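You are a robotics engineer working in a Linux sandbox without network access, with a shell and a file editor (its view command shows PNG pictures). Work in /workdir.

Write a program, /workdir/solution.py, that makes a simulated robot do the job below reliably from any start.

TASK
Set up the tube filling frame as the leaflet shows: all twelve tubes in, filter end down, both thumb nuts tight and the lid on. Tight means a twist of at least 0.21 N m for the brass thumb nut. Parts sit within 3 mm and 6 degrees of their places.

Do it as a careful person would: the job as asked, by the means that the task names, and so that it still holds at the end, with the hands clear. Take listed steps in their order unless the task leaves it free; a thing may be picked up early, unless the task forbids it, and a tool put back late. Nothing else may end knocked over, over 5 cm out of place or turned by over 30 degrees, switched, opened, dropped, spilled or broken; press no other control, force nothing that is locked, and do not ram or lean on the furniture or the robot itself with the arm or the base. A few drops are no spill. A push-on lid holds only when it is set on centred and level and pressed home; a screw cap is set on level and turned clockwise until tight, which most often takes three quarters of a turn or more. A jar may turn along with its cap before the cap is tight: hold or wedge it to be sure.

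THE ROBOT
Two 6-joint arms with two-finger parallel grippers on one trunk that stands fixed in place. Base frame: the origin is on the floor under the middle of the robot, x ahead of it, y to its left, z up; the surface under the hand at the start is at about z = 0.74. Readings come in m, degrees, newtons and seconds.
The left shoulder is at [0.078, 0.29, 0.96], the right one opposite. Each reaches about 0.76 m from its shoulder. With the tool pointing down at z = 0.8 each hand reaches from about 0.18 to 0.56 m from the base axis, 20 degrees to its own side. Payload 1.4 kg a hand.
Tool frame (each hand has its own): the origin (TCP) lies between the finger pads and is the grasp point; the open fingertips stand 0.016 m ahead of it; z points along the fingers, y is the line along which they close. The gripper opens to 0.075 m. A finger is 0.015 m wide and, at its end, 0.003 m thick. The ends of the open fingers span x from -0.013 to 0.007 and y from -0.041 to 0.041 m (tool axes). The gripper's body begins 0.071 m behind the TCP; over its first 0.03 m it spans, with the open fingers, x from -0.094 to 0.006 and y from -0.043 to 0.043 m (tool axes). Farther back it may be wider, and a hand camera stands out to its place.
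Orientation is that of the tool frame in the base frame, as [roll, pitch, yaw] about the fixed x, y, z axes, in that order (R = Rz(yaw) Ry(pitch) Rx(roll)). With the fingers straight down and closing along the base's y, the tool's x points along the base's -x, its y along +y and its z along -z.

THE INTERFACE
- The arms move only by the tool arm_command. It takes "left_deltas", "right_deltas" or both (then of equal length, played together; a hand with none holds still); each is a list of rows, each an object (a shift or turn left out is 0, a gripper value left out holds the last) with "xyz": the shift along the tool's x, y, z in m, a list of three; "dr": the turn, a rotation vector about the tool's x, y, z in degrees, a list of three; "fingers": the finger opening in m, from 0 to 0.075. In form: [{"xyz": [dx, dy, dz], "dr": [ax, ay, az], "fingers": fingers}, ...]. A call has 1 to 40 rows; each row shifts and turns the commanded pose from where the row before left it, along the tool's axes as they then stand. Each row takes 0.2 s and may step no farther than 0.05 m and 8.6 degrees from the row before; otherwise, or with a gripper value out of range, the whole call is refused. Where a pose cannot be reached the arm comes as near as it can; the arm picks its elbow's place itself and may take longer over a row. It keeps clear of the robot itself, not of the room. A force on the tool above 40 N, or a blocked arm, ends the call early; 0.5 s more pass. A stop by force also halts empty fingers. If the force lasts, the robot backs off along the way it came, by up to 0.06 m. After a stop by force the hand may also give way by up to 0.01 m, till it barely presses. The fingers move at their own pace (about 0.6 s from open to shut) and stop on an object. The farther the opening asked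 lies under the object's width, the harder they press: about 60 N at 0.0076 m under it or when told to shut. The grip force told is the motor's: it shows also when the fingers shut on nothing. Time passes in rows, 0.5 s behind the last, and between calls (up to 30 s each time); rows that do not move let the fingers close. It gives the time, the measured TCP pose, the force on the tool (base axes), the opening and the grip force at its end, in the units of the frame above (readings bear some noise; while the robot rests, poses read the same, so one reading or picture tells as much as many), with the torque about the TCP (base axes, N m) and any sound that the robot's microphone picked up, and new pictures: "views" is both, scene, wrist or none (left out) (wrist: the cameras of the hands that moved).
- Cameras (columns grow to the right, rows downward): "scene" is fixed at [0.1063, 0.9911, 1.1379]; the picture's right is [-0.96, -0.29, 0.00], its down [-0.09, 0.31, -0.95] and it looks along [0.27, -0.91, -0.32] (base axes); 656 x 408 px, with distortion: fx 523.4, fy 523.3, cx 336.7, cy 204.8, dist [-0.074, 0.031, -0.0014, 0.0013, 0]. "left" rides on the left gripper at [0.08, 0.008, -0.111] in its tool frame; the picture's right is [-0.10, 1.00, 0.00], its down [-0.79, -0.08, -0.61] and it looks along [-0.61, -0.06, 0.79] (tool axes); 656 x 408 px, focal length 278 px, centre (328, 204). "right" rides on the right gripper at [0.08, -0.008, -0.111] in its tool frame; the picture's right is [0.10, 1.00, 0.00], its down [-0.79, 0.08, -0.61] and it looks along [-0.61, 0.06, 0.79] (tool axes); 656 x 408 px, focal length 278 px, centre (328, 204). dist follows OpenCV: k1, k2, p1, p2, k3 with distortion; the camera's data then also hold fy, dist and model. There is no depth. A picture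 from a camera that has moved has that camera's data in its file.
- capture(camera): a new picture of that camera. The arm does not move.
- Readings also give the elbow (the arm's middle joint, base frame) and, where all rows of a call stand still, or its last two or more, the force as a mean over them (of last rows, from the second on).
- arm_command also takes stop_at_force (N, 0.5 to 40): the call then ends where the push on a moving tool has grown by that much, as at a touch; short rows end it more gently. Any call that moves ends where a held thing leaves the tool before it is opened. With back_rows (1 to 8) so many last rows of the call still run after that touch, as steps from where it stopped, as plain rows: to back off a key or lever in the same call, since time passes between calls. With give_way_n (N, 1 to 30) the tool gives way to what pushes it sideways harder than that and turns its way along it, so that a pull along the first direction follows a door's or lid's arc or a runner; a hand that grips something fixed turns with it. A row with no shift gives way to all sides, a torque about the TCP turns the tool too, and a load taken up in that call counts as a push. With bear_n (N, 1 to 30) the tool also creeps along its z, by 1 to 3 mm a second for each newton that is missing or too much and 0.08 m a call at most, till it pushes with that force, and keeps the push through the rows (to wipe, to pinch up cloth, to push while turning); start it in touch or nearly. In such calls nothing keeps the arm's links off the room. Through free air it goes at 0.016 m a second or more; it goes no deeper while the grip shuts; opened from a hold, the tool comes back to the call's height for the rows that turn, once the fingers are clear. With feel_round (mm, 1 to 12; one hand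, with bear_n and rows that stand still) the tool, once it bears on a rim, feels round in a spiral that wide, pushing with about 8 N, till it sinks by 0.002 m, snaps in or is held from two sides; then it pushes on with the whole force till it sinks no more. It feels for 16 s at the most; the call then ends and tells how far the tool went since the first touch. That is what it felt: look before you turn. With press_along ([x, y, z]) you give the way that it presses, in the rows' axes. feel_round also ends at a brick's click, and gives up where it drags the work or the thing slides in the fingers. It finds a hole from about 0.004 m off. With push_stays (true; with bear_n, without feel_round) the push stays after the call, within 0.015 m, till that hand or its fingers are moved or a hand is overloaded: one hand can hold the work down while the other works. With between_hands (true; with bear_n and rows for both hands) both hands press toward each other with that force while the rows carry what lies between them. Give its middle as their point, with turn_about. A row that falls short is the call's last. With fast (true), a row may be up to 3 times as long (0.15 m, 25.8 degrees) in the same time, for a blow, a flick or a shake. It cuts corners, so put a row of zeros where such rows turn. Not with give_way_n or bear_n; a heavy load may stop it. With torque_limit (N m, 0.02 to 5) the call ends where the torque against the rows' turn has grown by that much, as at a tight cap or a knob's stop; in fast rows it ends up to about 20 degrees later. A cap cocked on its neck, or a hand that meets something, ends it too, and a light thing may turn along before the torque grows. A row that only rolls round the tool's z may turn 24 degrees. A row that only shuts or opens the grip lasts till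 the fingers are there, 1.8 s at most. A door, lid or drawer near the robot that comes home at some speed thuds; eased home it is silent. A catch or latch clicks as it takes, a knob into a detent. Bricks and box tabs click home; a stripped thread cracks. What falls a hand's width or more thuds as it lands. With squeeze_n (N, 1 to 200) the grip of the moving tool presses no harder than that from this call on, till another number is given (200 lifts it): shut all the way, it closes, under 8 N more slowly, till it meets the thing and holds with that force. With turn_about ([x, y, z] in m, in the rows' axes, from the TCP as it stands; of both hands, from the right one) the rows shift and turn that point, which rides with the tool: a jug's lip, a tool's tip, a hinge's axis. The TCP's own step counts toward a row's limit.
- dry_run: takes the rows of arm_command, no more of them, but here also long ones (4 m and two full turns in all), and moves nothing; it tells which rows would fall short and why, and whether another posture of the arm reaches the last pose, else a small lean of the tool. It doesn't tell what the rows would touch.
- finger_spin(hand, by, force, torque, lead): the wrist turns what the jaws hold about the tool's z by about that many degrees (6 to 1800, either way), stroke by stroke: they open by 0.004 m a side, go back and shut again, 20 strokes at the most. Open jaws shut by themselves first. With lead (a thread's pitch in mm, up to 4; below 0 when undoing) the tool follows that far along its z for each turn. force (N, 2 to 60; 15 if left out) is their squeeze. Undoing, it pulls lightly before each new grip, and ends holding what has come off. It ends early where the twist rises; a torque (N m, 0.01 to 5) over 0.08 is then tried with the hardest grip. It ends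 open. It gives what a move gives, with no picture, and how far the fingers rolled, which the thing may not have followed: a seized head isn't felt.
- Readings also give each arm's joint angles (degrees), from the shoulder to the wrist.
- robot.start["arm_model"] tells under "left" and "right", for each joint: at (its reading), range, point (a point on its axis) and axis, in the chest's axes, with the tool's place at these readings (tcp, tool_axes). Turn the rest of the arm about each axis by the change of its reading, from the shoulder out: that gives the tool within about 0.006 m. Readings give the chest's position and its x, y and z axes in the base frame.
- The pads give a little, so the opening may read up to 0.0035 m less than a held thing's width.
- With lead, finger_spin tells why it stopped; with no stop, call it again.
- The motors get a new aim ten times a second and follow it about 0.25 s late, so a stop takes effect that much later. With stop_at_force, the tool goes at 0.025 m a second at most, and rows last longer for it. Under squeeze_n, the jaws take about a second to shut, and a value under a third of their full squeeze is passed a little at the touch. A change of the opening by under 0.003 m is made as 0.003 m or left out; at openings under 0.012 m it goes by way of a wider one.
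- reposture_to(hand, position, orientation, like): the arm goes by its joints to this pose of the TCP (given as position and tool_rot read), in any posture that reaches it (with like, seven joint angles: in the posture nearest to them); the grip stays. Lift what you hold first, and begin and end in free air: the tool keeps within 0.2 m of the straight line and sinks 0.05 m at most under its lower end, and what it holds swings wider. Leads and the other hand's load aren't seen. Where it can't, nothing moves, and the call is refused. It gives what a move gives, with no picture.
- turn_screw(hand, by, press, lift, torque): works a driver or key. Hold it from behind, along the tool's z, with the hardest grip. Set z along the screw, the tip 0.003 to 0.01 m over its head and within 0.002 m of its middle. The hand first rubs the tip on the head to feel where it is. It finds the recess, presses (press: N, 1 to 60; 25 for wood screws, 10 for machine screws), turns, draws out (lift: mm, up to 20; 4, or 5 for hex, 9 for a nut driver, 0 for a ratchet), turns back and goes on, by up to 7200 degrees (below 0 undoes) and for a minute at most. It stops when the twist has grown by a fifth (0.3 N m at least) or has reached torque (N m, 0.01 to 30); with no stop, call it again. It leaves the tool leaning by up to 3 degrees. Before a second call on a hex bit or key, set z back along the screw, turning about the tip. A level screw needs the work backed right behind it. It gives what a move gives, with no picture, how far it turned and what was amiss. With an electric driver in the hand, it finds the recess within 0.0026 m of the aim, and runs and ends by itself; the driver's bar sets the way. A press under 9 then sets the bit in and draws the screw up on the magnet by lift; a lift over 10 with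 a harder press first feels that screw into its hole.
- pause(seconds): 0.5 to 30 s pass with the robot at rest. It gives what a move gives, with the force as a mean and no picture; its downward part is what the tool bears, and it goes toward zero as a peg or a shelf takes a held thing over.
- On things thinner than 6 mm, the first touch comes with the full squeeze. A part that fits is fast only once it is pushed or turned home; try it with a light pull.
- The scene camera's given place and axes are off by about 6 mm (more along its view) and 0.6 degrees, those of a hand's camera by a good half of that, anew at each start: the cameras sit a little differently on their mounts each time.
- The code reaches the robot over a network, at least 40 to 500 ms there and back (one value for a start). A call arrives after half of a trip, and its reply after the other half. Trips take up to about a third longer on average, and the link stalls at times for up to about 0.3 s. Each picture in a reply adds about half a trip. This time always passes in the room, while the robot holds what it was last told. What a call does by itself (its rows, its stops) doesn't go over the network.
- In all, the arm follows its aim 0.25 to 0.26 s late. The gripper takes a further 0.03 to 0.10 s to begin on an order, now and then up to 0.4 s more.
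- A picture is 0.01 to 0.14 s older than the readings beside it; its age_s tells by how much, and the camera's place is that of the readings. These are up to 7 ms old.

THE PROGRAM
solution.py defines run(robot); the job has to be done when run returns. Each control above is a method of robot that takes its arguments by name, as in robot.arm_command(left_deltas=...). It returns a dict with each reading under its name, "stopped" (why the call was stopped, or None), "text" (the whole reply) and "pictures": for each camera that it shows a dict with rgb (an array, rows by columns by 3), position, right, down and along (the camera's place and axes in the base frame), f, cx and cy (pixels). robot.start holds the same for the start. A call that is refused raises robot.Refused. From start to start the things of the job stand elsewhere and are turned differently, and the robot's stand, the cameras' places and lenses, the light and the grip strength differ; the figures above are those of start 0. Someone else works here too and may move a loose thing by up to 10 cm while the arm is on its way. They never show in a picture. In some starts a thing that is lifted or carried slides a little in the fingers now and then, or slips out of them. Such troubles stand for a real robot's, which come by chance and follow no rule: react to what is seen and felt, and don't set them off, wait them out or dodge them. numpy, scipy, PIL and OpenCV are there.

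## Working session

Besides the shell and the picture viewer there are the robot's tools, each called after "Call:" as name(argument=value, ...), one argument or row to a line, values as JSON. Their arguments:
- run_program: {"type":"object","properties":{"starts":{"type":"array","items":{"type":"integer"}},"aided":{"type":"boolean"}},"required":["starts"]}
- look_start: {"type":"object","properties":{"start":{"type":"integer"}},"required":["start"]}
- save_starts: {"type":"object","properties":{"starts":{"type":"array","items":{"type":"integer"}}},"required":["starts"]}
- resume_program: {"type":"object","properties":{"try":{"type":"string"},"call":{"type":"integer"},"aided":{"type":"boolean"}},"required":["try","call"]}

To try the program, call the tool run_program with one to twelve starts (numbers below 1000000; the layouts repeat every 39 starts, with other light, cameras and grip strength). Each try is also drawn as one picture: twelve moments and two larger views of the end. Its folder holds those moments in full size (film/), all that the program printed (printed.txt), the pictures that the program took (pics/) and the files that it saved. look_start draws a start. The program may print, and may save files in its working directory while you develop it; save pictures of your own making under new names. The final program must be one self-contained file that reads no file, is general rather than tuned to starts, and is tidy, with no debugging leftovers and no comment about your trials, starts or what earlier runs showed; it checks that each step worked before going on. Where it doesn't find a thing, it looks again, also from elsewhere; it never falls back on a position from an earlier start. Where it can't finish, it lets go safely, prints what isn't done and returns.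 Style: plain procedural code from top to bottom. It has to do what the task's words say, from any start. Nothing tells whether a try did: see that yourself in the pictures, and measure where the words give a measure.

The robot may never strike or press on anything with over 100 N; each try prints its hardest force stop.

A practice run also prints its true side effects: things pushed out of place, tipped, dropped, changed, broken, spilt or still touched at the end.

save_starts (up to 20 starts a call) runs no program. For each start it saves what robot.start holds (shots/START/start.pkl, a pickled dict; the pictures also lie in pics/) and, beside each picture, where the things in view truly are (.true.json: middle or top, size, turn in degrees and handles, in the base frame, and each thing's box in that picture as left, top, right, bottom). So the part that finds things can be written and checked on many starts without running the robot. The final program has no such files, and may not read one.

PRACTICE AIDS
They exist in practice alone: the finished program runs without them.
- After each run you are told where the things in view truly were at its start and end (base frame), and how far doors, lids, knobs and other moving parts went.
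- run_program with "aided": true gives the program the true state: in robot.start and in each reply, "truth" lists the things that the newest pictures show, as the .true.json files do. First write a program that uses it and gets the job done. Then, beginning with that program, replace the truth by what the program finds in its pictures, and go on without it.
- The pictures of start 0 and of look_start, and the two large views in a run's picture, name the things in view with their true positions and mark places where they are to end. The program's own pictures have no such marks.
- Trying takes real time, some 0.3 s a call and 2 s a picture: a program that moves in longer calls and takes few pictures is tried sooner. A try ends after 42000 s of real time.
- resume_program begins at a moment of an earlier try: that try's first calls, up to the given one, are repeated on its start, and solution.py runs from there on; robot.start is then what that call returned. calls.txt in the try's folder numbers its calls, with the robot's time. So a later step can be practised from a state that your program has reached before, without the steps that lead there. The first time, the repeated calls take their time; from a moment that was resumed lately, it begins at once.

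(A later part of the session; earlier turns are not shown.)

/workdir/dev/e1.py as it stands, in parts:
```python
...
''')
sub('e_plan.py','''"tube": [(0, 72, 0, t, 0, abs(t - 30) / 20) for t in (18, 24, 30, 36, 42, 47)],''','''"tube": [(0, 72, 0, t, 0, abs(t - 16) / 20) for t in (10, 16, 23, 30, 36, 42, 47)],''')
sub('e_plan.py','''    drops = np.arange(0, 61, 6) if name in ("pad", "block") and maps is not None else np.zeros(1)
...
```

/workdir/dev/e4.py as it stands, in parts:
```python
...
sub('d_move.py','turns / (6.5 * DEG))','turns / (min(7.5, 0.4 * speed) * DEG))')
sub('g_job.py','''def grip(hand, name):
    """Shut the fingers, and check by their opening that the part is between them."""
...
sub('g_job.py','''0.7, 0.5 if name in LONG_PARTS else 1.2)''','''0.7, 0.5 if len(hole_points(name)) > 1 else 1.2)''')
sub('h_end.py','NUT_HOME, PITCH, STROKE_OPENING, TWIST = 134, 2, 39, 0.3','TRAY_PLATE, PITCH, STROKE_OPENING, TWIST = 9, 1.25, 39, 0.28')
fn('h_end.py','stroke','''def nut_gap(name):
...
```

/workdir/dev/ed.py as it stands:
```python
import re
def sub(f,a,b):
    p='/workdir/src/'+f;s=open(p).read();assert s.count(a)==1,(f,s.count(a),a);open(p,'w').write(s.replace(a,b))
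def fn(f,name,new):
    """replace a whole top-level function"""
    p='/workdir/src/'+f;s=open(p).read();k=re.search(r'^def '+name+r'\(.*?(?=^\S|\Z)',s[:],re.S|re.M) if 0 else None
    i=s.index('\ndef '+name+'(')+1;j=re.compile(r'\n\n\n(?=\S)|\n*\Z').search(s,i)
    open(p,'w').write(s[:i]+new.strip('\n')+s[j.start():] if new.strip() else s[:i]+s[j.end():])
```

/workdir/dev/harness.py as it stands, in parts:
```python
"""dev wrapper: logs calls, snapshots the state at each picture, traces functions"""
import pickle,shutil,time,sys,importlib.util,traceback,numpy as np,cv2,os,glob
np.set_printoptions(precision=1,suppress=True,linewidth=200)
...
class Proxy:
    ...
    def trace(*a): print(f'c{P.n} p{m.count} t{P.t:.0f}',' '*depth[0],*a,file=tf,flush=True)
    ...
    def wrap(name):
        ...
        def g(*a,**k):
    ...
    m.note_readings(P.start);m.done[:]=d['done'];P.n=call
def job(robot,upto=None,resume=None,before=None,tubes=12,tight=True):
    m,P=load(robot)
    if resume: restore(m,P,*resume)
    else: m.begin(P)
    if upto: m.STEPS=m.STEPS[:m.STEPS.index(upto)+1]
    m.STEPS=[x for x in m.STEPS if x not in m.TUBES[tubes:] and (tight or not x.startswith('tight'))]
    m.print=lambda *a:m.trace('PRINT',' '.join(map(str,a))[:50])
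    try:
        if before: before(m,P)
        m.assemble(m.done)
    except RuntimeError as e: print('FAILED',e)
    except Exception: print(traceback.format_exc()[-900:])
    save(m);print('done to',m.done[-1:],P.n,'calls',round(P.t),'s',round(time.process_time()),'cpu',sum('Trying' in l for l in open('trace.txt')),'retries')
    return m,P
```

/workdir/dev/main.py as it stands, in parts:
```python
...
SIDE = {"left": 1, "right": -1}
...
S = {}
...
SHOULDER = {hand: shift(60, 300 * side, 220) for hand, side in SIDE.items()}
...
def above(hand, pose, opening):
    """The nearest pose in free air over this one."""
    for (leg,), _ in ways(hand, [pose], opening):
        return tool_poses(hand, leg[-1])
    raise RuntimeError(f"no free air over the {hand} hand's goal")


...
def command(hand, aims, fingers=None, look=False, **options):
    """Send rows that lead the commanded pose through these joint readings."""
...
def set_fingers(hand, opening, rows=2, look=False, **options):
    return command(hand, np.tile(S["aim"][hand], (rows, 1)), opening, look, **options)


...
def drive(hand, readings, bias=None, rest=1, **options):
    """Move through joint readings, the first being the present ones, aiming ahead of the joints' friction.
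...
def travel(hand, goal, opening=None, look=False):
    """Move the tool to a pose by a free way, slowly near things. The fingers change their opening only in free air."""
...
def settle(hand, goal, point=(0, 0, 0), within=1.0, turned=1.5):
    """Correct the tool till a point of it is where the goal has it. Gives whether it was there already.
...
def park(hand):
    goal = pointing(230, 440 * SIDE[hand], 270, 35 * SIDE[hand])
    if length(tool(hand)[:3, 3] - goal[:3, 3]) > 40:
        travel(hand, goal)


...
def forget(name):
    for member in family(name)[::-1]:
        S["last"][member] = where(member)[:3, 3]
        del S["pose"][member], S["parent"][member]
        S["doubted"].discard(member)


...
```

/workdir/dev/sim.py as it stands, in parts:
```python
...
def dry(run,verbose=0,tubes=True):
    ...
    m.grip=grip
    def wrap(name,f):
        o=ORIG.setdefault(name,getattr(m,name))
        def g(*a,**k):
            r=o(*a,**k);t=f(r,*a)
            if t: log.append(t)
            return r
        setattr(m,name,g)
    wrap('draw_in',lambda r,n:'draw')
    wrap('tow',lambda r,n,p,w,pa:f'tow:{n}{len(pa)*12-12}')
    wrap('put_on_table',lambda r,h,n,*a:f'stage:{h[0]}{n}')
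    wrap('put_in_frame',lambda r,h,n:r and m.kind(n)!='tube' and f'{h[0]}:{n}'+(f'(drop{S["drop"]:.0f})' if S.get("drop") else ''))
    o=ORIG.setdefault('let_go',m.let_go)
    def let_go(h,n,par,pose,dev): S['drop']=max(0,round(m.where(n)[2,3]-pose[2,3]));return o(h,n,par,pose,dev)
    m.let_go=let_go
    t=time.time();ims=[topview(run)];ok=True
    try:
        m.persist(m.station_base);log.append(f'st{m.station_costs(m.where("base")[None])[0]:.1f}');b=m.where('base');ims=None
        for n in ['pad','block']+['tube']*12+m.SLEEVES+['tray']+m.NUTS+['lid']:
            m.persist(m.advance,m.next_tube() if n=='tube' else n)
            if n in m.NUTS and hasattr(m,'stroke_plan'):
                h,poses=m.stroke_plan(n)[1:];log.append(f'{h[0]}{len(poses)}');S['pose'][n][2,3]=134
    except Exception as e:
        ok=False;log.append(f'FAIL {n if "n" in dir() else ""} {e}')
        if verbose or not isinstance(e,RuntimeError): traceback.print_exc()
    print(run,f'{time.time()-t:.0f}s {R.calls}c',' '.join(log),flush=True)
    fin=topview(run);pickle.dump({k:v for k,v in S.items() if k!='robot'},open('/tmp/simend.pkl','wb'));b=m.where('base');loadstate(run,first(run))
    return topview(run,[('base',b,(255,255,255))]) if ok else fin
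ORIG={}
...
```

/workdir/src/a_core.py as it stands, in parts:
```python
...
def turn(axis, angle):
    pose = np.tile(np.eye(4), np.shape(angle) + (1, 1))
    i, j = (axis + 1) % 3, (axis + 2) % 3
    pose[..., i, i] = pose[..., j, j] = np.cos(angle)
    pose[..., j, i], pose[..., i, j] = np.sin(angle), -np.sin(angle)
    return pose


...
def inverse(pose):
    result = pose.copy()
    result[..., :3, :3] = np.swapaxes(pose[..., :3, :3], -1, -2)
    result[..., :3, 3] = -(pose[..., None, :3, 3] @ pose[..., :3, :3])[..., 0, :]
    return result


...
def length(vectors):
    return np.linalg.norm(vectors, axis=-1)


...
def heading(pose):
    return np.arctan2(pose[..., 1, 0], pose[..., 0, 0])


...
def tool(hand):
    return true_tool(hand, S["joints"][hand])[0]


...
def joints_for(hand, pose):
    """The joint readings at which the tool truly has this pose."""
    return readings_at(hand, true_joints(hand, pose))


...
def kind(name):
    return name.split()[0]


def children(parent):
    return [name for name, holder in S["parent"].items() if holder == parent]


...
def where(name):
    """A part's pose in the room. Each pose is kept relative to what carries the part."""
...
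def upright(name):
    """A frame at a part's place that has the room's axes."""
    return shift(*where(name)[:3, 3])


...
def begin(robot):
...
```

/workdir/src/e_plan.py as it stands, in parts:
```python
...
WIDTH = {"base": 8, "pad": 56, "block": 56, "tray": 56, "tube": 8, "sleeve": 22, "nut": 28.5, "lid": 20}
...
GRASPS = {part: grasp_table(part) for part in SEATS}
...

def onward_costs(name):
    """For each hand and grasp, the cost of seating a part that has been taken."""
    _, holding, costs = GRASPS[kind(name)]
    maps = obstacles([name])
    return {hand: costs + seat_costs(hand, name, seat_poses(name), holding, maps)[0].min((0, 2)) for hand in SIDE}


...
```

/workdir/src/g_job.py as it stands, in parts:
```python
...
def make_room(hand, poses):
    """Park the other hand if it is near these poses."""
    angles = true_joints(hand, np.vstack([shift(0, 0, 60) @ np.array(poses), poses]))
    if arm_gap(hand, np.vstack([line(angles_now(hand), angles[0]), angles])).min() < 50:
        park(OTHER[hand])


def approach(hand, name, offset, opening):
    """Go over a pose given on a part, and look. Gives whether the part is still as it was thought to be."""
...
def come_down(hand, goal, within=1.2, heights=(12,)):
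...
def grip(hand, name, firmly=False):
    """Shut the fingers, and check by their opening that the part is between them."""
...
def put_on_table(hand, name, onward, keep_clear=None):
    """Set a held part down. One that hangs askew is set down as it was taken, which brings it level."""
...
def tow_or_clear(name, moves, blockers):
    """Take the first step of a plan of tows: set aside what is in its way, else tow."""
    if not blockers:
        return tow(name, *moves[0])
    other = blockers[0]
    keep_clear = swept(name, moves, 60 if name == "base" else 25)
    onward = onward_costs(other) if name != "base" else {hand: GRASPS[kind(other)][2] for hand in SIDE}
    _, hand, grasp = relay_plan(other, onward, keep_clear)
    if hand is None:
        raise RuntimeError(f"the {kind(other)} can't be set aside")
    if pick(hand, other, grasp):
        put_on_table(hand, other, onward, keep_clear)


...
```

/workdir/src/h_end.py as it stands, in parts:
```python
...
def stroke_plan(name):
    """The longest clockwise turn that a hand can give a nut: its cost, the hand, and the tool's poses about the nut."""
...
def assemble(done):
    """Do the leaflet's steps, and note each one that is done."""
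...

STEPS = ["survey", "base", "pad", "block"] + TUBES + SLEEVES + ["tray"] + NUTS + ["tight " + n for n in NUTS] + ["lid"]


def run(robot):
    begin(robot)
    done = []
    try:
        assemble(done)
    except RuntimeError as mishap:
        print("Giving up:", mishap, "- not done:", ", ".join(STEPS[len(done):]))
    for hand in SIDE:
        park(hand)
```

```bash
cd /workdir/dev; cat > /tmp/e2.py <<'EOF'
from ed import *
fn('h_end.py','run','''
def run(robot):
    begin(robot)
    done = []
    try:
        assemble(done)
    except RuntimeError as mishap:
        print("Giving up:", mishap, "- not done:", ", ".join(STEPS[len(done):]))
    for hand in sorted(SIDE, key=children, reverse=True):
        try:
            withdraw(hand)
        except RuntimeError as mishap:
            print(f"The {hand} hand isn't clear:", mishap)
''')
sub('h_end.py','''STEPS = ["survey"''','''def withdraw(hand):
    """Set down what a hand still holds, and take it away from the work."""
    free_hand(hand)
    for name in children(hand):
        put_on_table(hand, name, grasp_costs(name))
    park(hand)


STEPS = ["survey"''')
fn('g_job.py','recover','''
def free_hand(hand):
    """After a mishap: give up what has left the fingers, and bring the hand into free air."""
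    for name in children(hand):
        if S["opening"][hand] < WIDTH[kind(name)] - 5 or "left the tool" in (S["reply"]["stopped"] or ""):
            forget(name)
    if not children(hand) and 3 < S["opening"][hand] < 60 and S["reply"][hand + "_finger_force"] > 3:
        set_fingers(hand, S["opening"][hand] + 12, 4)
    travel(hand, above(hand, tool(hand), S["opening"][hand]))


def recover():
    for hand in sorted(SIDE, key=children, reverse=True):
        free_hand(hand)
''')
sub('g_job.py','''{hand: GRASPS[kind(other)][2] for hand in SIDE}''','grasp_costs(other)')
sub('e_plan.py','''def onward_costs(name):''','''def grasp_costs(name):
    return {hand: GRASPS[kind(name)][2] for hand in SIDE}


def onward_costs(name):''')
EOF
PYTHONPATH=. python3 /tmp/e2.py
python3 - <<'EOF'
s=open('sim.py').read()
s=s.replace("""    wrap('draw_in',lambda r,n:'draw')""","""    wrap('draw_in',lambda r,n:f'draw{m.length((m.where(n)-m.SHOULDER["right"])[:2,3]):.0f}')
    sf=ORIG.setdefault('set_fingers',m.set_fingers)
    m.set_fingers=lambda h,o,*a,**k:sf(h,12 if o==0 and k.get('squeeze_n')==200 else o,*a,**k)""")
s=s.replace("""    except Exception as e:
        ok=False""","""        for h in m.SIDE: m.withdraw(h)
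    except Exception as e:
        ok=False""")
s=s.replace("f'{time.time()-t:.0f}s {R.calls}c'","f'{time.time()-t:.0f}s {__import__(\"resource\").getrusage(0).ru_maxrss>>10}M {R.calls}c'")
open('sim.py','w').write(s)
h=open('harness.py').read()
h=h.replace("""        m.assemble(m.done)
    except""","""        if audit and 'lid' in m.STEPS:
            m.STEPS.remove('lid');m.assemble(m.done);m.STEPS.append('lid')
            try: do_audit(m,'nut 1')
            except RuntimeError as e: m.trace('AUDITFAIL',e);m.recover()
        m.assemble(m.done)
        for h in m.SIDE: m.withdraw(h)
    except""").replace("tubes=12,tight=True):","tubes=12,tight=True,audit=False):")
h=h.replace("def job(","""def do_audit(m,name):
    _,hand,tools=m.stroke_plan(name);g=tools[len(tools)//2];U=lambda:m.upright(name)
    m.make_room(hand,U()@tools);m.approach(hand,name,m.inverse(m.where(name))@U()@g,39);m.come_down(hand,U()@g);m.settle(hand,U()@g,within=1.2)
    m.grip(hand,name,True);t0=m.tool(hand);c=U();out=[]
    for a in (1,2,3,4,5,6,7,8,10,12):
        m.drive(hand,np.array([m.S['joints'][hand] if a==1 else q,q:=m.joints_for(hand,c@m.turn(2,-a*m.DEG)@m.inverse(c)@t0)]),rest=2) if a==1 else m.command(hand,np.tile(m.S['aim'][hand]-q+(q:=m.joints_for(hand,c@m.turn(2,-a*m.DEG)@m.inverse(c)@t0)),(3,1)))
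        out.append(f"{np.degrees(m.wrap(m.heading(t0)-m.heading(m.tool(hand)))):.1f}:{m.S['reply'][hand+'_torque'][2]:.2f}")
    m.trace('AUDIT',f'tilt {np.degrees(np.arccos(-g[2,2])):.0f}',' '.join(out))
    m.set_fingers(hand,39,3);m.travel(hand,m.above(hand,m.tool(hand),39))
def job(""")
h=h.replace("import pickle,","import resource,pickle,").replace("'retries')","'retries',resource.getrusage(0).ru_maxrss>>10,'MB')")
open('harness.py','w').write(h)
EOF
python3 -c "import build,harness"; time python3 sim.py 037_start215 037_start232
```

```text
037_start215 26s 274M 413c stage:lblock stage:rnut 1 stage:rsleeve 2 tow:base120 tow:base144 tow:base120 st4.3 tow:pad192 l:pad(drop17) l:block(drop17) r:sleeve 1 r:sleeve 2 tow:tray72 r:tray r:nut 1 r40 draw674 r:nut 2 l40 r:lid
037_start232 34s 277M 399c stage:rnut 2 tow:base144 tow:base120 tow:base96 st6.8 stage:lblock tow:pad144 stage:lpad l:pad(drop22) l:block(drop16) r:sleeve 1 r:sleeve 2 stage:rlid tow:tray240 r:tray r:nut 1 r40 r:nut 2 l40 r:lid
real	0m59.829s
user	0m59.009s
sys	0m0.971s
```

```bash
free -m; nproc; cat /sys/fs/cgroup/memory.max /sys/fs/cgroup/memory.peak 2>/dev/null; cd /workdir; cat dev/sv.py; ls runs | sed 's/.*start//' | sort -un | awk '{print $1%39}' | sort -un | tr '\n' ' '
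```

```text
               total        used        free      shared  buff/cache   available
Mem:            3984         371        3485          13         370        3613
Swap:              0           0           0
2
"""replay the survey of runs from their snaps: sv.py RUN.. (one run: overlays)"""
import sys,build,types
from dbg import *
def replay(run,verbose=0):
    loadstate(run,'snap/004.pkl');ds=[pickle.load(open(f'/workdir/runs/{run}/snap/{n:03d}.pkl','rb')) for n in range(4,17)]
    rgb=lambda n:cv2.imread(f'/workdir/runs/{run}/snap/{n:03d}.png')[...,::-1]
    loadstate(run,'snap/005.pkl');m.S['inland']=None;m.S.setdefault('doubted',set())
    it=iter(range(5,17))
    def travel(hand,goal,opening=None,look=False):
        n=next(it);d=ds[n-4];m.S['joints']=dict(d['S']['joints']);m.S['opening']=dict(d['S']['opening']);v=m.make_view(d['hand'],dict(d['pic'],rgb=rgb(n)));VS.append(v);return v
    VS=[];m.travel=travel;m.park=lambda h:0;m.set_fingers=lambda *a,**k:None
    m.S['robot']=types.SimpleNamespace(start=dict(pictures=dict(left=None,right=None)))
    mv,ft=m.make_view,m.fit
    m.make_view=lambda h,p:None if p is None else mv(h,p);m.fit=lambda v,*a,**k:None if v is None else ft(v,*a,**k)
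    t=time.time();m.survey();m.make_view,m.fit=mv,ft
    import harness
    err=[]
    for tr in ds[-1]['truth'] or []:
        k=harness.TRUE.get(tr['name'])
        if k in('base','pad','block','rack') and k in m.S['pose']: err.append(f"{k} {planar(k)[:2]-1000*np.array(tr['centre'][:2])}")
    print(run,f'{time.time()-t:.0f}s','missing',m.missing(),'rack',planar('rack'),*err,flush=True);return VS
if __name__=='__main__':
    for run in sys.argv[1:]: VS=replay(run)
    if len(sys.argv)==2: mont([overlay(v) for v in VS[:6]],2,'/workdir/v/m.png')
0 1 2 3 4 5 7 9 10 12 14 16 20 22 23 25 26 29 31 33 35 36 37 
```

```bash
cd /workdir; cat > solution.py <<'EOF'
import sys;sys.path.insert(0,'/workdir/dev')
import harness
def run(robot): harness.job(robot,audit=True)
EOF
```

```text
(no output)
```

Call:
run_program(
  starts=[195,196,197,200,201,203,204,206,208,210,212,213],
  aided=true,
)

```text
start 195: the program ran to its end; ended at 1651 s after 791 calls; force stops 0; side effects: none; picture: runs/040_start195/film.png
truly, at the start (base frame, m): filling frame base middle [0.391, -0.006, 0.816], turned -179.0 degrees; red rubber pad middle [0.568, 0.364, 0.744], turned -100.0 degrees; white tube block middle [0.447, 0.34, 0.755], turned -98.0 degrees; cork-tipped tube middle [0.317, 0.347, 0.796], turned -81.0 degrees; cork-tipped tube middle [0.322, 0.315, 0.796], turned -81.0 degrees; cork-tipped tube middle [0.327, 0.284, 0.796], turned -81.0 degrees; cork-tipped tube middle [0.331, 0.252, 0.796], turned -81.0 degrees; cork-tipped tube middle [0.336, 0.221, 0.796], turned -81.0 degrees; cork-tipped tube middle [0.341, 0.189, 0.796], turned -81.0 degrees; cork-tipped tube middle [0.281, 0.341, 0.796], turned -81.0 degrees; cork-tipped tube middle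 [0.286, 0.31, 0.796], turned -81.0 degrees; cork-tipped tube middle [0.291, 0.278, 0.796], turned -81.0 degrees; cork-tipped tube middle [0.296, 0.247, 0.796], turned -81.0 degrees; cork-tipped tube middle [0.301, 0.215, 0.796], turned -81.0 degrees; cork-tipped tube middle [0.306, 0.183, 0.796], turned -81.0 degrees; black sleeve middle [0.399, 0.164, 0.775], turned 71.0 degrees
truly, at the end (base frame, m): filling frame base middle [0.38, 0.045, 0.816], turned -156.0 degrees; red rubber pad middle [0.38, 0.044, 0.76], turned 24.0 degrees; white tube block middle [0.38, 0.045, 0.779], turned 24.0 degrees; cork-tipped tube middle [0.372, 0.026, 0.814], turned -126.0 degrees; cork-tipped tube middle [0.347, 0.014, 0.814], turned -81.0 degrees; cork-tipped tube middle [0.386, 0.064, 0.814], turned -146.0 degrees; cork-tipped tube middle [0.361, 0.052, 0.814], turned -132.0 degrees; cork-tipped tube middle [0.335, 0.04, 0.814], turned -125.0 degrees; cork-tipped tube middle [0.31, 0.028, 0.814], turned -111.0 degrees; cork-tipped tube middle [0.449, 0.061, 0.814], turned 159.0 degrees; cork-tipped tube middle [0.423, 0.05, 0.814], turned 159.0 degrees; cork-tipped tube middle [0.438, 0.086, 0.814], turned -155.0 degrees; cork-tipped tube middle [0.398, 0.038, 0.814], turned -81.0 degrees; cork-tipped tube middle [0.412, 0.075, 0.814], turned -130.0 degrees; cork-tipped tube middle [0.321, 0.003, 0.814], turned -141.0 degrees; black sleeve middle [0.278, -0.002, 0.829], turned 42.0 degrees
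done to ['lid'] 791 calls 1651 s 79 cpu 0 retries 369 MB

start 196: the program ran to its end; ended at 992 s after 522 calls; force stops 0; side effects: none; picture: runs/040_start196/film.png
truly, at the start (base frame, m): filling frame base middle [0.406, 0.12, 0.816], turned -12.0 degrees; red rubber pad middle [0.622, 0.271, 0.744], turned -90.0 degrees; white tube block middle [0.449, 0.402, 0.755], turned -99.0 degrees; cork-tipped tube middle [0.318, 0.404, 0.796], turned -81.0 degrees; cork-tipped tube middle [0.323, 0.372, 0.796], turned -81.0 degrees; cork-tipped tube middle [0.328, 0.341, 0.796], turned -81.0 degrees; cork-tipped tube middle [0.332, 0.309, 0.796], turned -81.0 degrees; cork-tipped tube middle [0.337, 0.277, 0.796], turned -81.0 degrees; cork-tipped tube middle [0.342, 0.246, 0.796], turned -81.0 degrees; cork-tipped tube middle [0.282, 0.398, 0.796], turned -81.0 degrees; cork-tipped tube middle [0.287, 0.367, 0.796], turned -81.0 degrees; cork-tipped tube middle [0.292, 0.335, 0.796], turned -81.0 degrees; cork-tipped tube middle [0.297, 0.304, 0.796], turned -81.0 degrees; cork-tipped tube middle [0.302, 0.272, 0.796], turned -81.0 degrees; cork-tipped tube middle [0.306, 0.24, 0.796], turned -81.0 degrees; black sleeve middle [0.427, -0.294, 0.775], turned 18.0 degrees
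truly, at the end (base frame, m): filling frame base middle [0.385, 0.067, 0.816], turned 10.0 degrees; red rubber pad middle [0.385, 0.068, 0.76], turned -170.0 degrees; white tube block middle [0.385, 0.067, 0.779], turned -170.0 degrees; cork-tipped tube middle [0.341, 0.074, 0.814], turned 175.0 degrees; cork-tipped tube middle [0.369, 0.079, 0.814], turned -155.0 degrees; cork-tipped tube middle [0.397, 0.084, 0.814], turned -85.0 degrees; cork-tipped tube middle [0.346, 0.046, 0.814], turned -94.0 degrees; cork-tipped tube middle [0.319, 0.041, 0.814], turned -95.0 degrees; cork-tipped tube middle [0.314, 0.069, 0.814], turned -65.0 degrees; cork-tipped tube middle [0.401, 0.056, 0.814], turned -95.0 degrees; cork-tipped tube middle [0.429, 0.061, 0.814], turned -95.0 degrees; cork-tipped tube middle [0.457, 0.066, 0.814], turned -134.0 degrees; cork-tipped tube middle [0.451, 0.094, 0.814], turned -170.0 degrees; cork-tipped tube middle [0.424, 0.088, 0.814], turned -80.0 degrees; cork-tipped tube middle [0.374, 0.051, 0.814], turned -95.0 degrees; black sleeve middle [0.274, 0.047, 0.829], turned 85.0 degrees
FAILED the tray is out of reach
done to ['sleeve 2'] 522 calls 992 s 76 cpu 5 retries 388 MB

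start 197: the program ran to its end; ended at 1748 s after 715 calls; force stops 0; side effects: none; picture: runs/040_start197/film.png
truly, at the start (base frame, m): filling frame base middle [0.384, 0.164, 0.816], turned 88.0 degrees; red rubber pad middle [0.585, 0.437, 0.744], turned -89.0 degrees; white tube block middle [0.504, 0.476, 0.755], turned -90.0 degrees; cork-tipped tube middle [0.387, 0.512, 0.796], turned -113.0 degrees; cork-tipped tube middle [0.374, 0.483, 0.796], turned -113.0 degrees; cork-tipped tube middle [0.362, 0.454, 0.796], turned -113.0 degrees; cork-tipped tube middle [0.349, 0.424, 0.796], turned -113.0 degrees; cork-tipped tube middle [0.336, 0.395, 0.796], turned -113.0 degrees; cork-tipped tube middle [0.324, 0.365, 0.796], turned -113.0 degrees; cork-tipped tube middle [0.354, 0.527, 0.796], turned -113.0 degrees; cork-tipped tube middle [0.341, 0.497, 0.796], turned -113.0 degrees; cork-tipped tube middle [0.328, 0.468, 0.796], turned -113.0 degrees; cork-tipped tube middle [0.316, 0.439, 0.796], turned -113.0 degrees; cork-tipped tube middle [0.303, 0.409, 0.796], turned -113.0 degrees; cork-tipped tube middle [0.291, 0.38, 0.796], turned -113.0 degrees; black sleeve middle [0.433, -0.269, 0.775], turned -169.0 degrees
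truly, at the end (base frame, m): filling frame base middle [0.362, 0.133, 0.816], turned 81.0 degrees; red rubber pad middle [0.362, 0.133, 0.76], turned 81.0 degrees; white tube block middle [0.362, 0.133, 0.779], turned 81.0 degrees; cork-tipped tube middle [0.36, 0.204, 0.814], turned -159.0 degrees; cork-tipped tube middle [0.35, 0.149, 0.814], turned -96.0 degrees; cork-tipped tube middle [0.387, 0.2, 0.814], turned -115.0 degrees; cork-tipped tube middle [0.383, 0.172, 0.814], turned -129.0 degrees; cork-tipped tube middle [0.378, 0.145, 0.814], turned -99.0 degrees; cork-tipped tube middle [0.337, 0.066, 0.814], turned -120.0 degrees; cork-tipped tube middle [0.355, 0.176, 0.814], turned 171.0 degrees; cork-tipped tube middle [0.346, 0.121, 0.814], turned 152.0 degrees; cork-tipped tube middle [0.341, 0.094, 0.814], turned 150.0 degrees; cork-tipped tube middle [0.373, 0.117, 0.814], turned 86.0 degrees; cork-tipped tube middle [0.369, 0.089, 0.814], turned 171.0 degrees; cork-tipped tube middle [0.364, 0.062, 0.814], turned -129.0 degrees; black sleeve middle [0.38, 0.244, 0.829], turned -132.0 degrees
done to ['lid'] 715 calls 1748 s 72 cpu 1 retries 371 MB

start 200: the program ran to its end; ended at 1931 s after 822 calls; force stops 0; side effects: none; picture: runs/040_start200/film.png
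truly, at the start (base frame, m): filling frame base middle [0.531, 0.081, 0.816], turned -166.0 degrees; red rubber pad middle [0.657, 0.51, 0.744], turned 90.0 degrees; white tube block middle [0.504, 0.439, 0.755], turned -101.0 degrees; cork-tipped tube middle [0.398, 0.521, 0.796], turned -97.0 degrees; cork-tipped tube middle [0.394, 0.489, 0.796], turned -97.0 degrees; cork-tipped tube middle [0.39, 0.458, 0.796], turned -97.0 degrees; cork-tipped tube middle [0.386, 0.426, 0.796], turned -97.0 degrees; cork-tipped tube middle [0.382, 0.394, 0.796], turned -97.0 degrees; cork-tipped tube middle [0.378, 0.362, 0.796], turned -97.0 degrees; cork-tipped tube middle [0.362, 0.526, 0.796], turned -97.0 degrees; cork-tipped tube middle [0.358, 0.494, 0.796], turned -97.0 degrees; cork-tipped tube middle [0.354, 0.462, 0.796], turned -97.0 degrees; cork-tipped tube middle [0.35, 0.43, 0.796], turned -97.0 degrees; cork-tipped tube middle [0.346, 0.399, 0.796], turned -97.0 degrees; cork-tipped tube middle [0.342, 0.367, 0.796], turned -97.0 degrees; black sleeve middle [0.429, 0.202, 0.775], turned -142.0 degrees
truly, at the end (base frame, m): filling frame base middle [0.451, 0.088, 0.816], turned -138.0 degrees; red rubber pad middle [0.451, 0.087, 0.76], turned 42.0 degrees; white tube block middle [0.451, 0.088, 0.779], turned 42.0 degrees; cork-tipped tube middle [0.389, 0.051, 0.814], turned -167.0 degrees; cork-tipped tube middle [0.41, 0.07, 0.814], turned -137.0 degrees; cork-tipped tube middle [0.451, 0.107, 0.814], turned -138.0 degrees; cork-tipped tube middle [0.429, 0.049, 0.814], turned -77.0 degrees; cork-tipped tube middle [0.472, 0.127, 0.814], turned -153.0 degrees; cork-tipped tube middle [0.493, 0.145, 0.814], turned -138.0 degrees; cork-tipped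 tube middle [0.431, 0.089, 0.814], turned 157.0 degrees; cork-tipped tube middle [0.408, 0.03, 0.814], turned -155.0 degrees; cork-tipped tube middle [0.449, 0.068, 0.814], turned -138.0 degrees; cork-tipped tube middle [0.47, 0.087, 0.814], turned -122.0 degrees; cork-tipped tube middle [0.491, 0.106, 0.814], turned -67.0 degrees; cork-tipped tube middle [0.512, 0.125, 0.814], turned -108.0 degrees; black sleeve middle [0.534, 0.163, 0.829], turned -147.0 degrees
done to ['lid'] 822 calls 1931 s 81 cpu 1 retries 383 MB

start 201: the program ran to its end; ended at 1798 s after 816 calls; force stops 0; side effects: none; picture: runs/040_start201/film.png
truly, at the start (base frame, m): filling frame base middle [0.486, -0.165, 0.816], turned -90.0 degrees; red rubber pad middle [0.608, 0.31, 0.744], turned -93.0 degrees; white tube block middle [0.521, 0.265, 0.755], turned -87.0 degrees; cork-tipped tube middle [0.376, 0.298, 0.796], turned -84.0 degrees; cork-tipped tube middle [0.379, 0.267, 0.796], turned -84.0 degrees; cork-tipped tube middle [0.383, 0.235, 0.796], turned -84.0 degrees; cork-tipped tube middle [0.386, 0.203, 0.796], turned -84.0 degrees; cork-tipped tube middle [0.39, 0.171, 0.796], turned -84.0 degrees; cork-tipped tube middle [0.393, 0.139, 0.796], turned -84.0 degrees; cork-tipped tube middle [0.34, 0.294, 0.796], turned -84.0 degrees; cork-tipped tube middle [0.344, 0.263, 0.796], turned -84.0 degrees; cork-tipped tube middle [0.347, 0.231, 0.796], turned -84.0 degrees; cork-tipped tube middle [0.351, 0.199, 0.796], turned -84.0 degrees; cork-tipped tube middle [0.354, 0.167, 0.796], turned -84.0 degrees; cork-tipped tube middle [0.358, 0.135, 0.796], turned -84.0 degrees; black sleeve middle [0.371, -0.453, 0.775], turned -99.0 degrees
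truly, at the end (base frame, m): filling frame base middle [0.391, -0.142, 0.816], turned -51.0 degrees; red rubber pad middle [0.391, -0.142, 0.76], turned 129.0 degrees; white tube block middle [0.392, -0.142, 0.779], turned -51.0 degrees; cork-tipped tube middle [0.39, -0.162, 0.814], turned -141.0 degrees; cork-tipped tube middle [0.372, -0.14, 0.814], turned -142.0 degrees; cork-tipped tube middle [0.394, -0.123, 0.814], turned -126.0 degrees; cork-tipped tube middle [0.376, -0.101, 0.814], turned -126.0 degrees; cork-tipped tube middle [0.337, -0.096, 0.814], turned -126.0 degrees; cork-tipped tube middle [0.359, -0.079, 0.814], turned -96.0 degrees; cork-tipped tube middle [0.424, -0.205, 0.814], turned -96.0 degrees; cork-tipped tube middle [0.446, -0.188, 0.814], turned -67.0 degrees; cork-tipped tube middle [0.407, -0.184, 0.814], turned -127.0 degrees; cork-tipped tube middle [0.429, -0.166, 0.814], turned -142.0 degrees; cork-tipped tube middle [0.411, -0.144, 0.814], turned -112.0 degrees; cork-tipped tube middle [0.354, -0.118, 0.814], turned -112.0 degrees; black sleeve middle [0.461, -0.23, 0.829], turned -81.0 degrees
done to ['lid'] 816 calls 1798 s 84 cpu 0 retries 415 MB

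start 203: the program ran to its end; ended at 1991 s after 840 calls; force stops 0; side effects: none; picture: runs/040_start203/film.png
truly, at the start (base frame, m): filling frame base middle [0.533, -0.073, 0.816], turned 169.0 degrees; red rubber pad middle [0.642, 0.139, 0.744], turned 100.0 degrees; white tube block middle [0.498, 0.454, 0.755], turned -101.0 degrees; cork-tipped tube middle [0.408, 0.265, 0.796], turned -90.0 degrees; cork-tipped tube middle [0.408, 0.233, 0.796], turned -90.0 degrees; cork-tipped tube middle [0.408, 0.201, 0.796], turned -90.0 degrees; cork-tipped tube middle [0.408, 0.169, 0.796], turned -90.0 degrees; cork-tipped tube middle [0.408, 0.137, 0.796], turned -90.0 degrees; cork-tipped tube middle [0.408, 0.105, 0.796], turned -90.0 degrees; cork-tipped tube middle [0.372, 0.265, 0.796], turned -90.0 degrees; cork-tipped tube middle [0.372, 0.233, 0.796], turned -90.0 degrees; cork-tipped tube middle [0.372, 0.201, 0.796], turned -90.0 degrees; cork-tipped tube middle [0.372, 0.169, 0.796], turned -90.0 degrees; cork-tipped tube middle [0.372, 0.137, 0.796], turned -90.0 degrees; cork-tipped tube middle [0.372, 0.105, 0.796], turned -90.0 degrees; black sleeve middle [0.463, -0.213, 0.775], turned 173.0 degrees
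truly, at the end (base frame, m): filling frame base middle [0.403, -0.028, 0.816], turned -156.0 degrees; red rubber pad middle [0.403, -0.028, 0.76], turned -156.0 degrees; white tube block middle [0.403, -0.028, 0.779], turned -156.0 degrees; cork-tipped tube middle [0.396, -0.047, 0.814], turned -141.0 degrees; cork-tipped tube middle [0.371, -0.058, 0.814], turned -156.0 degrees; cork-tipped tube middle [0.345, -0.069, 0.814], turned -81.0 degrees; cork-tipped tube middle [0.385, -0.021, 0.814], turned -161.0 degrees; cork-tipped tube middle [0.359, -0.033, 0.814], turned -141.0 degrees; cork-tipped tube middle [0.333, -0.044, 0.814], turned -110.0 degrees; cork-tipped tube middle [0.473, -0.012, 0.814], turned -126.0 degrees; cork-tipped tube middle [0.447, -0.024, 0.814], turned -126.0 degrees; cork-tipped tube middle [0.422, -0.035, 0.814], turned -81.0 degrees; cork-tipped tube middle [0.461, 0.013, 0.814], turned -141.0 degrees; cork-tipped tube middle [0.436, 0.002, 0.814], turned -166.0 degrees; cork-tipped tube middle [0.41, -0.01, 0.814], turned -140.0 degrees; black sleeve middle [0.301, -0.075, 0.829], turned -157.0 degrees
done to ['lid'] 840 calls 1991 s 83 cpu 0 retries 433 MB

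start 204: the program ran to its end; ended at 2038 s after 819 calls; force stops 0; side effects: none; picture: runs/040_start204/film.png
truly, at the start (base frame, m): filling frame base middle [0.5, 0.003, 0.816], turned -100.0 degrees; red rubber pad middle [0.587, 0.328, 0.744], turned -82.0 degrees; white tube block middle [0.447, 0.29, 0.755], turned -84.0 degrees; cork-tipped tube middle [0.308, 0.383, 0.796], turned -84.0 degrees; cork-tipped tube middle [0.311, 0.351, 0.796], turned -84.0 degrees; cork-tipped tube middle [0.314, 0.319, 0.796], turned -84.0 degrees; cork-tipped tube middle [0.317, 0.287, 0.796], turned -84.0 degrees; cork-tipped tube middle [0.32, 0.255, 0.796], turned -84.0 degrees; cork-tipped tube middle [0.323, 0.223, 0.796], turned -84.0 degrees; cork-tipped tube middle [0.272, 0.379, 0.796], turned -84.0 degrees; cork-tipped tube middle [0.275, 0.347, 0.796], turned -84.0 degrees; cork-tipped tube middle [0.278, 0.316, 0.796], turned -84.0 degrees; cork-tipped tube middle [0.281, 0.284, 0.796], turned -84.0 degrees; cork-tipped tube middle [0.284, 0.252, 0.796], turned -84.0 degrees; cork-tipped tube middle [0.287, 0.22, 0.796], turned -84.0 degrees; black sleeve middle [0.296, -0.202, 0.775], turned 42.0 degrees
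truly, at the end (base frame, m): filling frame base middle [0.379, -0.017, 0.816], turned -119.0 degrees; red rubber pad middle [0.38, -0.017, 0.76], turned -119.0 degrees; white tube block middle [0.379, -0.017, 0.779], turned 61.0 degrees; cork-tipped tube middle [0.374, 0.002, 0.814], turned -148.0 degrees; cork-tipped tube middle [0.425, 0.038, 0.814], turned 167.0 degrees; cork-tipped tube middle [0.346, -0.047, 0.814], turned -143.0 degrees; cork-tipped tube middle [0.36, -0.023, 0.814], turned -134.0 degrees; cork-tipped tube middle [0.387, 0.026, 0.814], turned -143.0 degrees; cork-tipped tube middle [0.4, 0.051, 0.814], turned -104.0 degrees; cork-tipped tube middle [0.333, -0.072, 0.814], turned -120.0 degrees; cork-tipped tube middle [0.371, -0.06, 0.814], turned -133.0 degrees; cork-tipped tube middle [0.358, -0.085, 0.814], turned 136.0 degrees; cork-tipped tube middle [0.385, -0.036, 0.814], turned -148.0 degrees; cork-tipped tube middle [0.398, -0.011, 0.814], turned -136.0 degrees; cork-tipped tube middle [0.412, 0.013, 0.814], turned -119.0 degrees; black sleeve middle [0.432, 0.081, 0.829], turned 77.0 degrees
done to ['lid'] 819 calls 2038 s 86 cpu 1 retries 370 MB

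start 206: the program ran to its end; ended at 1783 s after 737 calls; force stops 0; side effects: none; picture: runs/040_start206/film.png
truly, at the start (base frame, m): filling frame base middle [0.521, 0.052, 0.816], turned -173.0 degrees; red rubber pad middle [0.61, 0.256, 0.744], turned -68.0 degrees; white tube block middle [0.486, 0.369, 0.755], turned -90.0 degrees; cork-tipped tube middle [0.403, 0.434, 0.796], turned -93.0 degrees; cork-tipped tube middle [0.402, 0.402, 0.796], turned -93.0 degrees; cork-tipped tube middle [0.4, 0.37, 0.796], turned -93.0 degrees; cork-tipped tube middle [0.398, 0.338, 0.796], turned -93.0 degrees; cork-tipped tube middle [0.396, 0.306, 0.796], turned -93.0 degrees; cork-tipped tube middle [0.395, 0.274, 0.796], turned -93.0 degrees; cork-tipped tube middle [0.367, 0.436, 0.796], turned -93.0 degrees; cork-tipped tube middle [0.366, 0.404, 0.796], turned -93.0 degrees; cork-tipped tube middle [0.364, 0.372, 0.796], turned -93.0 degrees; cork-tipped tube middle [0.362, 0.34, 0.796], turned -93.0 degrees; cork-tipped tube middle [0.361, 0.308, 0.796], turned -93.0 degrees; cork-tipped tube middle [0.359, 0.276, 0.796], turned -93.0 degrees; black sleeve middle [0.382, -0.231, 0.775], turned 75.0 degrees
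truly, at the end (base frame, m): filling frame base middle [0.398, 0.085, 0.816], turned -133.0 degrees; red rubber pad middle [0.399, 0.085, 0.76], turned -133.0 degrees; white tube block middle [0.399, 0.085, 0.779], turned 47.0 degrees; cork-tipped tube middle [0.341, 0.043, 0.814], turned -163.0 degrees; cork-tipped tube middle [0.36, 0.064, 0.814], turned -144.0 degrees; cork-tipped tube middle [0.379, 0.084, 0.814], turned -133.0 degrees; cork-tipped tube middle [0.398, 0.105, 0.814], turned -118.0 degrees; cork-tipped tube middle [0.417, 0.125, 0.814], turned -118.0 degrees; cork-tipped tube middle [0.436, 0.146, 0.814], turned -133.0 degrees; cork-tipped tube middle [0.361, 0.025, 0.814], turned -132.0 degrees; cork-tipped tube middle [0.38, 0.044, 0.814], turned -123.0 degrees; cork-tipped tube middle [0.399, 0.066, 0.814], turned -111.0 degrees; cork-tipped tube middle [0.418, 0.086, 0.814], turned -118.0 degrees; cork-tipped tube middle [0.437, 0.106, 0.814], turned -58.0 degrees; cork-tipped tube middle [0.456, 0.127, 0.814], turned -118.0 degrees; black sleeve middle [0.322, 0.002, 0.829], turned 118.0 degrees
done to ['lid'] 737 calls 1783 s 85 cpu 0 retries 437 MB

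start 208: the program ran to its end; ended at 1762 s after 715 calls; force stops 0; side effects: none; picture: runs/040_start208/film.png
truly, at the start (base frame, m): filling frame base middle [0.471, 0.208, 0.816], turned 11.0 degrees; red rubber pad middle [0.638, 0.475, 0.744], turned -92.0 degrees; white tube block middle [0.496, 0.497, 0.755], turned -98.0 degrees; cork-tipped tube middle [0.369, 0.531, 0.796], turned -75.0 degrees; cork-tipped tube middle [0.377, 0.5, 0.796], turned -75.0 degrees; cork-tipped tube middle [0.385, 0.469, 0.796], turned -75.0 degrees; cork-tipped tube middle [0.393, 0.438, 0.796], turned -75.0 degrees; cork-tipped tube middle [0.401, 0.407, 0.796], turned -75.0 degrees; cork-tipped tube middle [0.41, 0.376, 0.796], turned -75.0 degrees; cork-tipped tube middle [0.334, 0.522, 0.796], turned -75.0 degrees; cork-tipped tube middle [0.342, 0.491, 0.796], turned -75.0 degrees; cork-tipped tube middle [0.35, 0.46, 0.796], turned -75.0 degrees; cork-tipped tube middle [0.358, 0.429, 0.796], turned -75.0 degrees; cork-tipped tube middle [0.367, 0.398, 0.796], turned -75.0 degrees; cork-tipped tube middle [0.375, 0.367, 0.796], turned -75.0 degrees; black sleeve middle [0.674, 0.072, 0.775], turned 93.0 degrees
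truly, at the end (base frame, m): filling frame base middle [0.425, 0.236, 0.816], turned 0.0 degrees; red rubber pad middle [0.425, 0.235, 0.76], turned 180.0 degrees; white tube block middle [0.425, 0.236, 0.779], turned 180.0 degrees; cork-tipped tube middle [0.355, 0.25, 0.814], turned -105.0 degrees; cork-tipped tube middle [0.355, 0.222, 0.814], turned -106.0 degrees; cork-tipped tube middle [0.383, 0.25, 0.814], turned -105.0 degrees; cork-tipped tube middle [0.383, 0.222, 0.814], turned -105.0 degrees; cork-tipped tube middle [0.412, 0.25, 0.814], turned -76.0 degrees; cork-tipped tube middle [0.411, 0.222, 0.814], turned -105.0 degrees; cork-tipped tube middle [0.439, 0.25, 0.814], turned -90.0 degrees; cork-tipped tube middle [0.439, 0.222, 0.814], turned -105.0 degrees; cork-tipped tube middle [0.467, 0.249, 0.814], turned -90.0 degrees; cork-tipped tube middle [0.467, 0.222, 0.814], turned -105.0 degrees; cork-tipped tube middle [0.495, 0.221, 0.814], turned -90.0 degrees; cork-tipped tube middle [0.495, 0.249, 0.814], turned -15.0 degrees; black sleeve middle [0.537, 0.235, 0.829], turned 102.0 degrees
done to ['lid'] 715 calls 1762 s 82 cpu 0 retries 382 MB

start 210: the program ran to its end; ended at 1710 s after 772 calls; force stops 0; side effects: none; picture: runs/040_start210/film.png
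truly, at the start (base frame, m): filling frame base middle [0.425, 0.064, 0.816], turned 19.0 degrees; red rubber pad middle [0.689, 0.278, 0.744], turned 73.0 degrees; white tube block middle [0.437, 0.376, 0.755], turned 92.0 degrees; cork-tipped tube middle [0.331, 0.355, 0.796], turned -81.0 degrees; cork-tipped tube middle [0.336, 0.324, 0.796], turned -81.0 degrees; cork-tipped tube middle [0.341, 0.292, 0.796], turned -81.0 degrees; cork-tipped tube middle [0.346, 0.261, 0.796], turned -81.0 degrees; cork-tipped tube middle [0.351, 0.229, 0.796], turned -81.0 degrees; cork-tipped tube middle [0.356, 0.197, 0.796], turned -81.0 degrees; cork-tipped tube middle [0.295, 0.35, 0.796], turned -81.0 degrees; cork-tipped tube middle [0.3, 0.318, 0.796], turned -81.0 degrees; cork-tipped tube middle [0.306, 0.287, 0.796], turned -81.0 degrees; cork-tipped tube middle [0.311, 0.255, 0.796], turned -81.0 degrees; cork-tipped tube middle [0.316, 0.223, 0.796], turned -81.0 degrees; cork-tipped tube middle [0.321, 0.192, 0.796], turned -81.0 degrees; black sleeve middle [0.519, -0.098, 0.775], turned 65.0 degrees
truly, at the end (base frame, m): filling frame base middle [0.384, 0.069, 0.816], turned 13.0 degrees; red rubber pad middle [0.384, 0.069, 0.76], turned 13.0 degrees; white tube block middle [0.384, 0.069, 0.779], turned 13.0 degrees; cork-tipped tube middle [0.394, 0.086, 0.814], turned -152.0 degrees; cork-tipped tube middle [0.374, 0.053, 0.814], turned -92.0 degrees; cork-tipped tube middle [0.366, 0.08, 0.814], turned -167.0 degrees; cork-tipped tube middle [0.319, 0.039, 0.814], turned -76.0 degrees; cork-tipped tube middle [0.34, 0.073, 0.814], turned -151.0 degrees; cork-tipped tube middle [0.312, 0.067, 0.814], turned -122.0 degrees; cork-tipped tube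 middle [0.448, 0.099, 0.814], turned -152.0 degrees; cork-tipped tube middle [0.421, 0.093, 0.814], turned -79.0 degrees; cork-tipped tube middle [0.346, 0.046, 0.814], turned -99.0 degrees; black sleeve middle [0.275, 0.043, 0.829], turned 91.0 degrees; black sleeve middle [0.493, 0.095, 0.829], turned 47.0 degrees; funnel tray middle [0.384, 0.069, 0.877], turned -167.0 degrees; yellow lid middle [0.384, 0.069, 0.897], turned 14.0 degrees
done to ['lid'] 772 calls 1710 s 75 cpu 0 retries 441 MB

start 212: the program ran to its end; ended at 1740 s after 849 calls; force stops 0; side effects: none; picture: runs/040_start212/film.png
truly, at the start (base frame, m): filling frame base middle [0.516, -0.107, 0.816], turned 71.0 degrees; red rubber pad middle [0.669, 0.322, 0.744], turned -73.0 degrees; white tube block middle [0.543, 0.267, 0.755], turned -90.0 degrees; cork-tipped tube middle [0.422, 0.339, 0.796], turned -72.0 degrees; cork-tipped tube middle [0.431, 0.309, 0.796], turned -72.0 degrees; cork-tipped tube middle [0.441, 0.278, 0.796], turned -72.0 degrees; cork-tipped tube middle [0.451, 0.248, 0.796], turned -72.0 degrees; cork-tipped tube middle [0.46, 0.217, 0.796], turned -72.0 degrees; cork-tipped tube middle [0.47, 0.187, 0.796], turned -72.0 degrees; cork-tipped tube middle [0.387, 0.328, 0.796], turned -72.0 degrees; cork-tipped tube middle [0.397, 0.298, 0.796], turned -72.0 degrees; cork-tipped tube middle [0.407, 0.267, 0.796], turned -72.0 degrees; cork-tipped tube middle [0.416, 0.237, 0.796], turned -72.0 degrees; cork-tipped tube middle [0.426, 0.206, 0.796], turned -72.0 degrees; cork-tipped tube middle [0.436, 0.176, 0.796], turned -72.0 degrees; black sleeve middle [0.559, 0.099, 0.775], turned 119.0 degrees
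truly, at the end (base frame, m): filling frame base middle [0.426, -0.07, 0.816], turned 109.0 degrees; red rubber pad middle [0.426, -0.07, 0.76], turned -71.0 degrees; white tube block middle [0.426, -0.071, 0.779], turned -71.0 degrees; cork-tipped tube middle [0.444, -0.079, 0.814], turned -146.0 degrees; cork-tipped tube middle [0.417, -0.089, 0.814], turned -131.0 degrees; cork-tipped tube middle [0.408, -0.062, 0.814], turned -147.0 degrees; cork-tipped tube middle [0.399, -0.036, 0.814], turned -146.0 degrees; cork-tipped tube middle [0.39, -0.009, 0.814], turned -116.0 degrees; cork-tipped tube middle [0.462, -0.132, 0.814], turned -116.0 degrees; cork-tipped tube middle [0.435, -0.141, 0.814], turned -116.0 degrees; cork-tipped tube middle [0.453, -0.106, 0.814], turned -131.0 degrees; cork-tipped tube middle [0.426, -0.115, 0.814], turned -146.0 degrees; cork-tipped tube middle [0.434, -0.053, 0.814], turned -148.0 degrees; cork-tipped tube middle [0.426, -0.026, 0.814], turned -71.0 degrees; black sleeve middle [0.462, -0.176, 0.829], turned 83.0 degrees; black sleeve middle [0.39, 0.036, 0.829], turned -55.0 degrees
done to ['lid'] 849 calls 1740 s 85 cpu 0 retries 382 MB

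start 213: the program ran to its end; ended at 1756 s after 711 calls; force stops 0; side effects: none; picture: runs/040_start213/film.png
truly, at the start (base frame, m): filling frame base middle [0.566, 0.11, 0.816], turned -112.0 degrees; red rubber pad middle [0.557, 0.423, 0.744], turned 111.0 degrees; white tube block middle [0.434, 0.453, 0.755], turned -87.0 degrees; cork-tipped tube middle [0.318, 0.392, 0.796], turned -76.0 degrees; cork-tipped tube middle [0.326, 0.361, 0.796], turned -76.0 degrees; cork-tipped tube middle [0.333, 0.33, 0.796], turned -76.0 degrees; cork-tipped tube middle [0.341, 0.299, 0.796], turned -76.0 degrees; cork-tipped tube middle [0.349, 0.268, 0.796], turned -76.0 degrees; cork-tipped tube middle [0.357, 0.237, 0.796], turned -76.0 degrees; cork-tipped tube middle [0.283, 0.383, 0.796], turned -76.0 degrees; cork-tipped tube middle [0.291, 0.352, 0.796], turned -76.0 degrees; cork-tipped tube middle [0.299, 0.321, 0.796], turned -76.0 degrees; cork-tipped tube middle [0.307, 0.29, 0.796], turned -76.0 degrees; cork-tipped tube middle [0.315, 0.259, 0.796], turned -76.0 degrees; cork-tipped tube middle [0.323, 0.228, 0.796], turned -76.0 degrees; black sleeve middle [0.26, -0.081, 0.775], turned -121.0 degrees
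truly, at the end (base frame, m): filling frame base middle [0.378, 0.128, 0.816], turned -157.0 degrees; red rubber pad middle [0.378, 0.129, 0.76], turned 23.0 degrees; white tube block middle [0.378, 0.129, 0.779], turned -157.0 degrees; cork-tipped tube middle [0.345, 0.099, 0.814], turned -127.0 degrees; cork-tipped tube middle [0.385, 0.147, 0.814], turned -81.0 degrees; cork-tipped tube middle [0.359, 0.136, 0.814], turned -67.0 degrees; cork-tipped tube middle [0.319, 0.088, 0.814], turned -66.0 degrees; cork-tipped tube middle [0.334, 0.125, 0.814], turned -127.0 degrees; cork-tipped tube middle [0.308, 0.114, 0.814], turned -127.0 degrees; cork-tipped tube middle [0.422, 0.132, 0.814], turned -68.0 degrees; cork-tipped tube middle [0.448, 0.143, 0.814], turned -112.0 degrees; cork-tipped tube middle [0.436, 0.169, 0.814], turned -142.0 degrees; cork-tipped tube middle [0.396, 0.121, 0.814], turned -66.0 degrees; cork-tipped tube middle [0.411, 0.158, 0.814], turned -67.0 degrees; cork-tipped tube middle [0.37, 0.11, 0.814], turned -97.0 degrees; black sleeve middle [0.275, 0.084, 0.829], turned -88.0 degrees
done to ['lid'] 711 calls 1756 s 81 cpu 0 retries 371 MB
```

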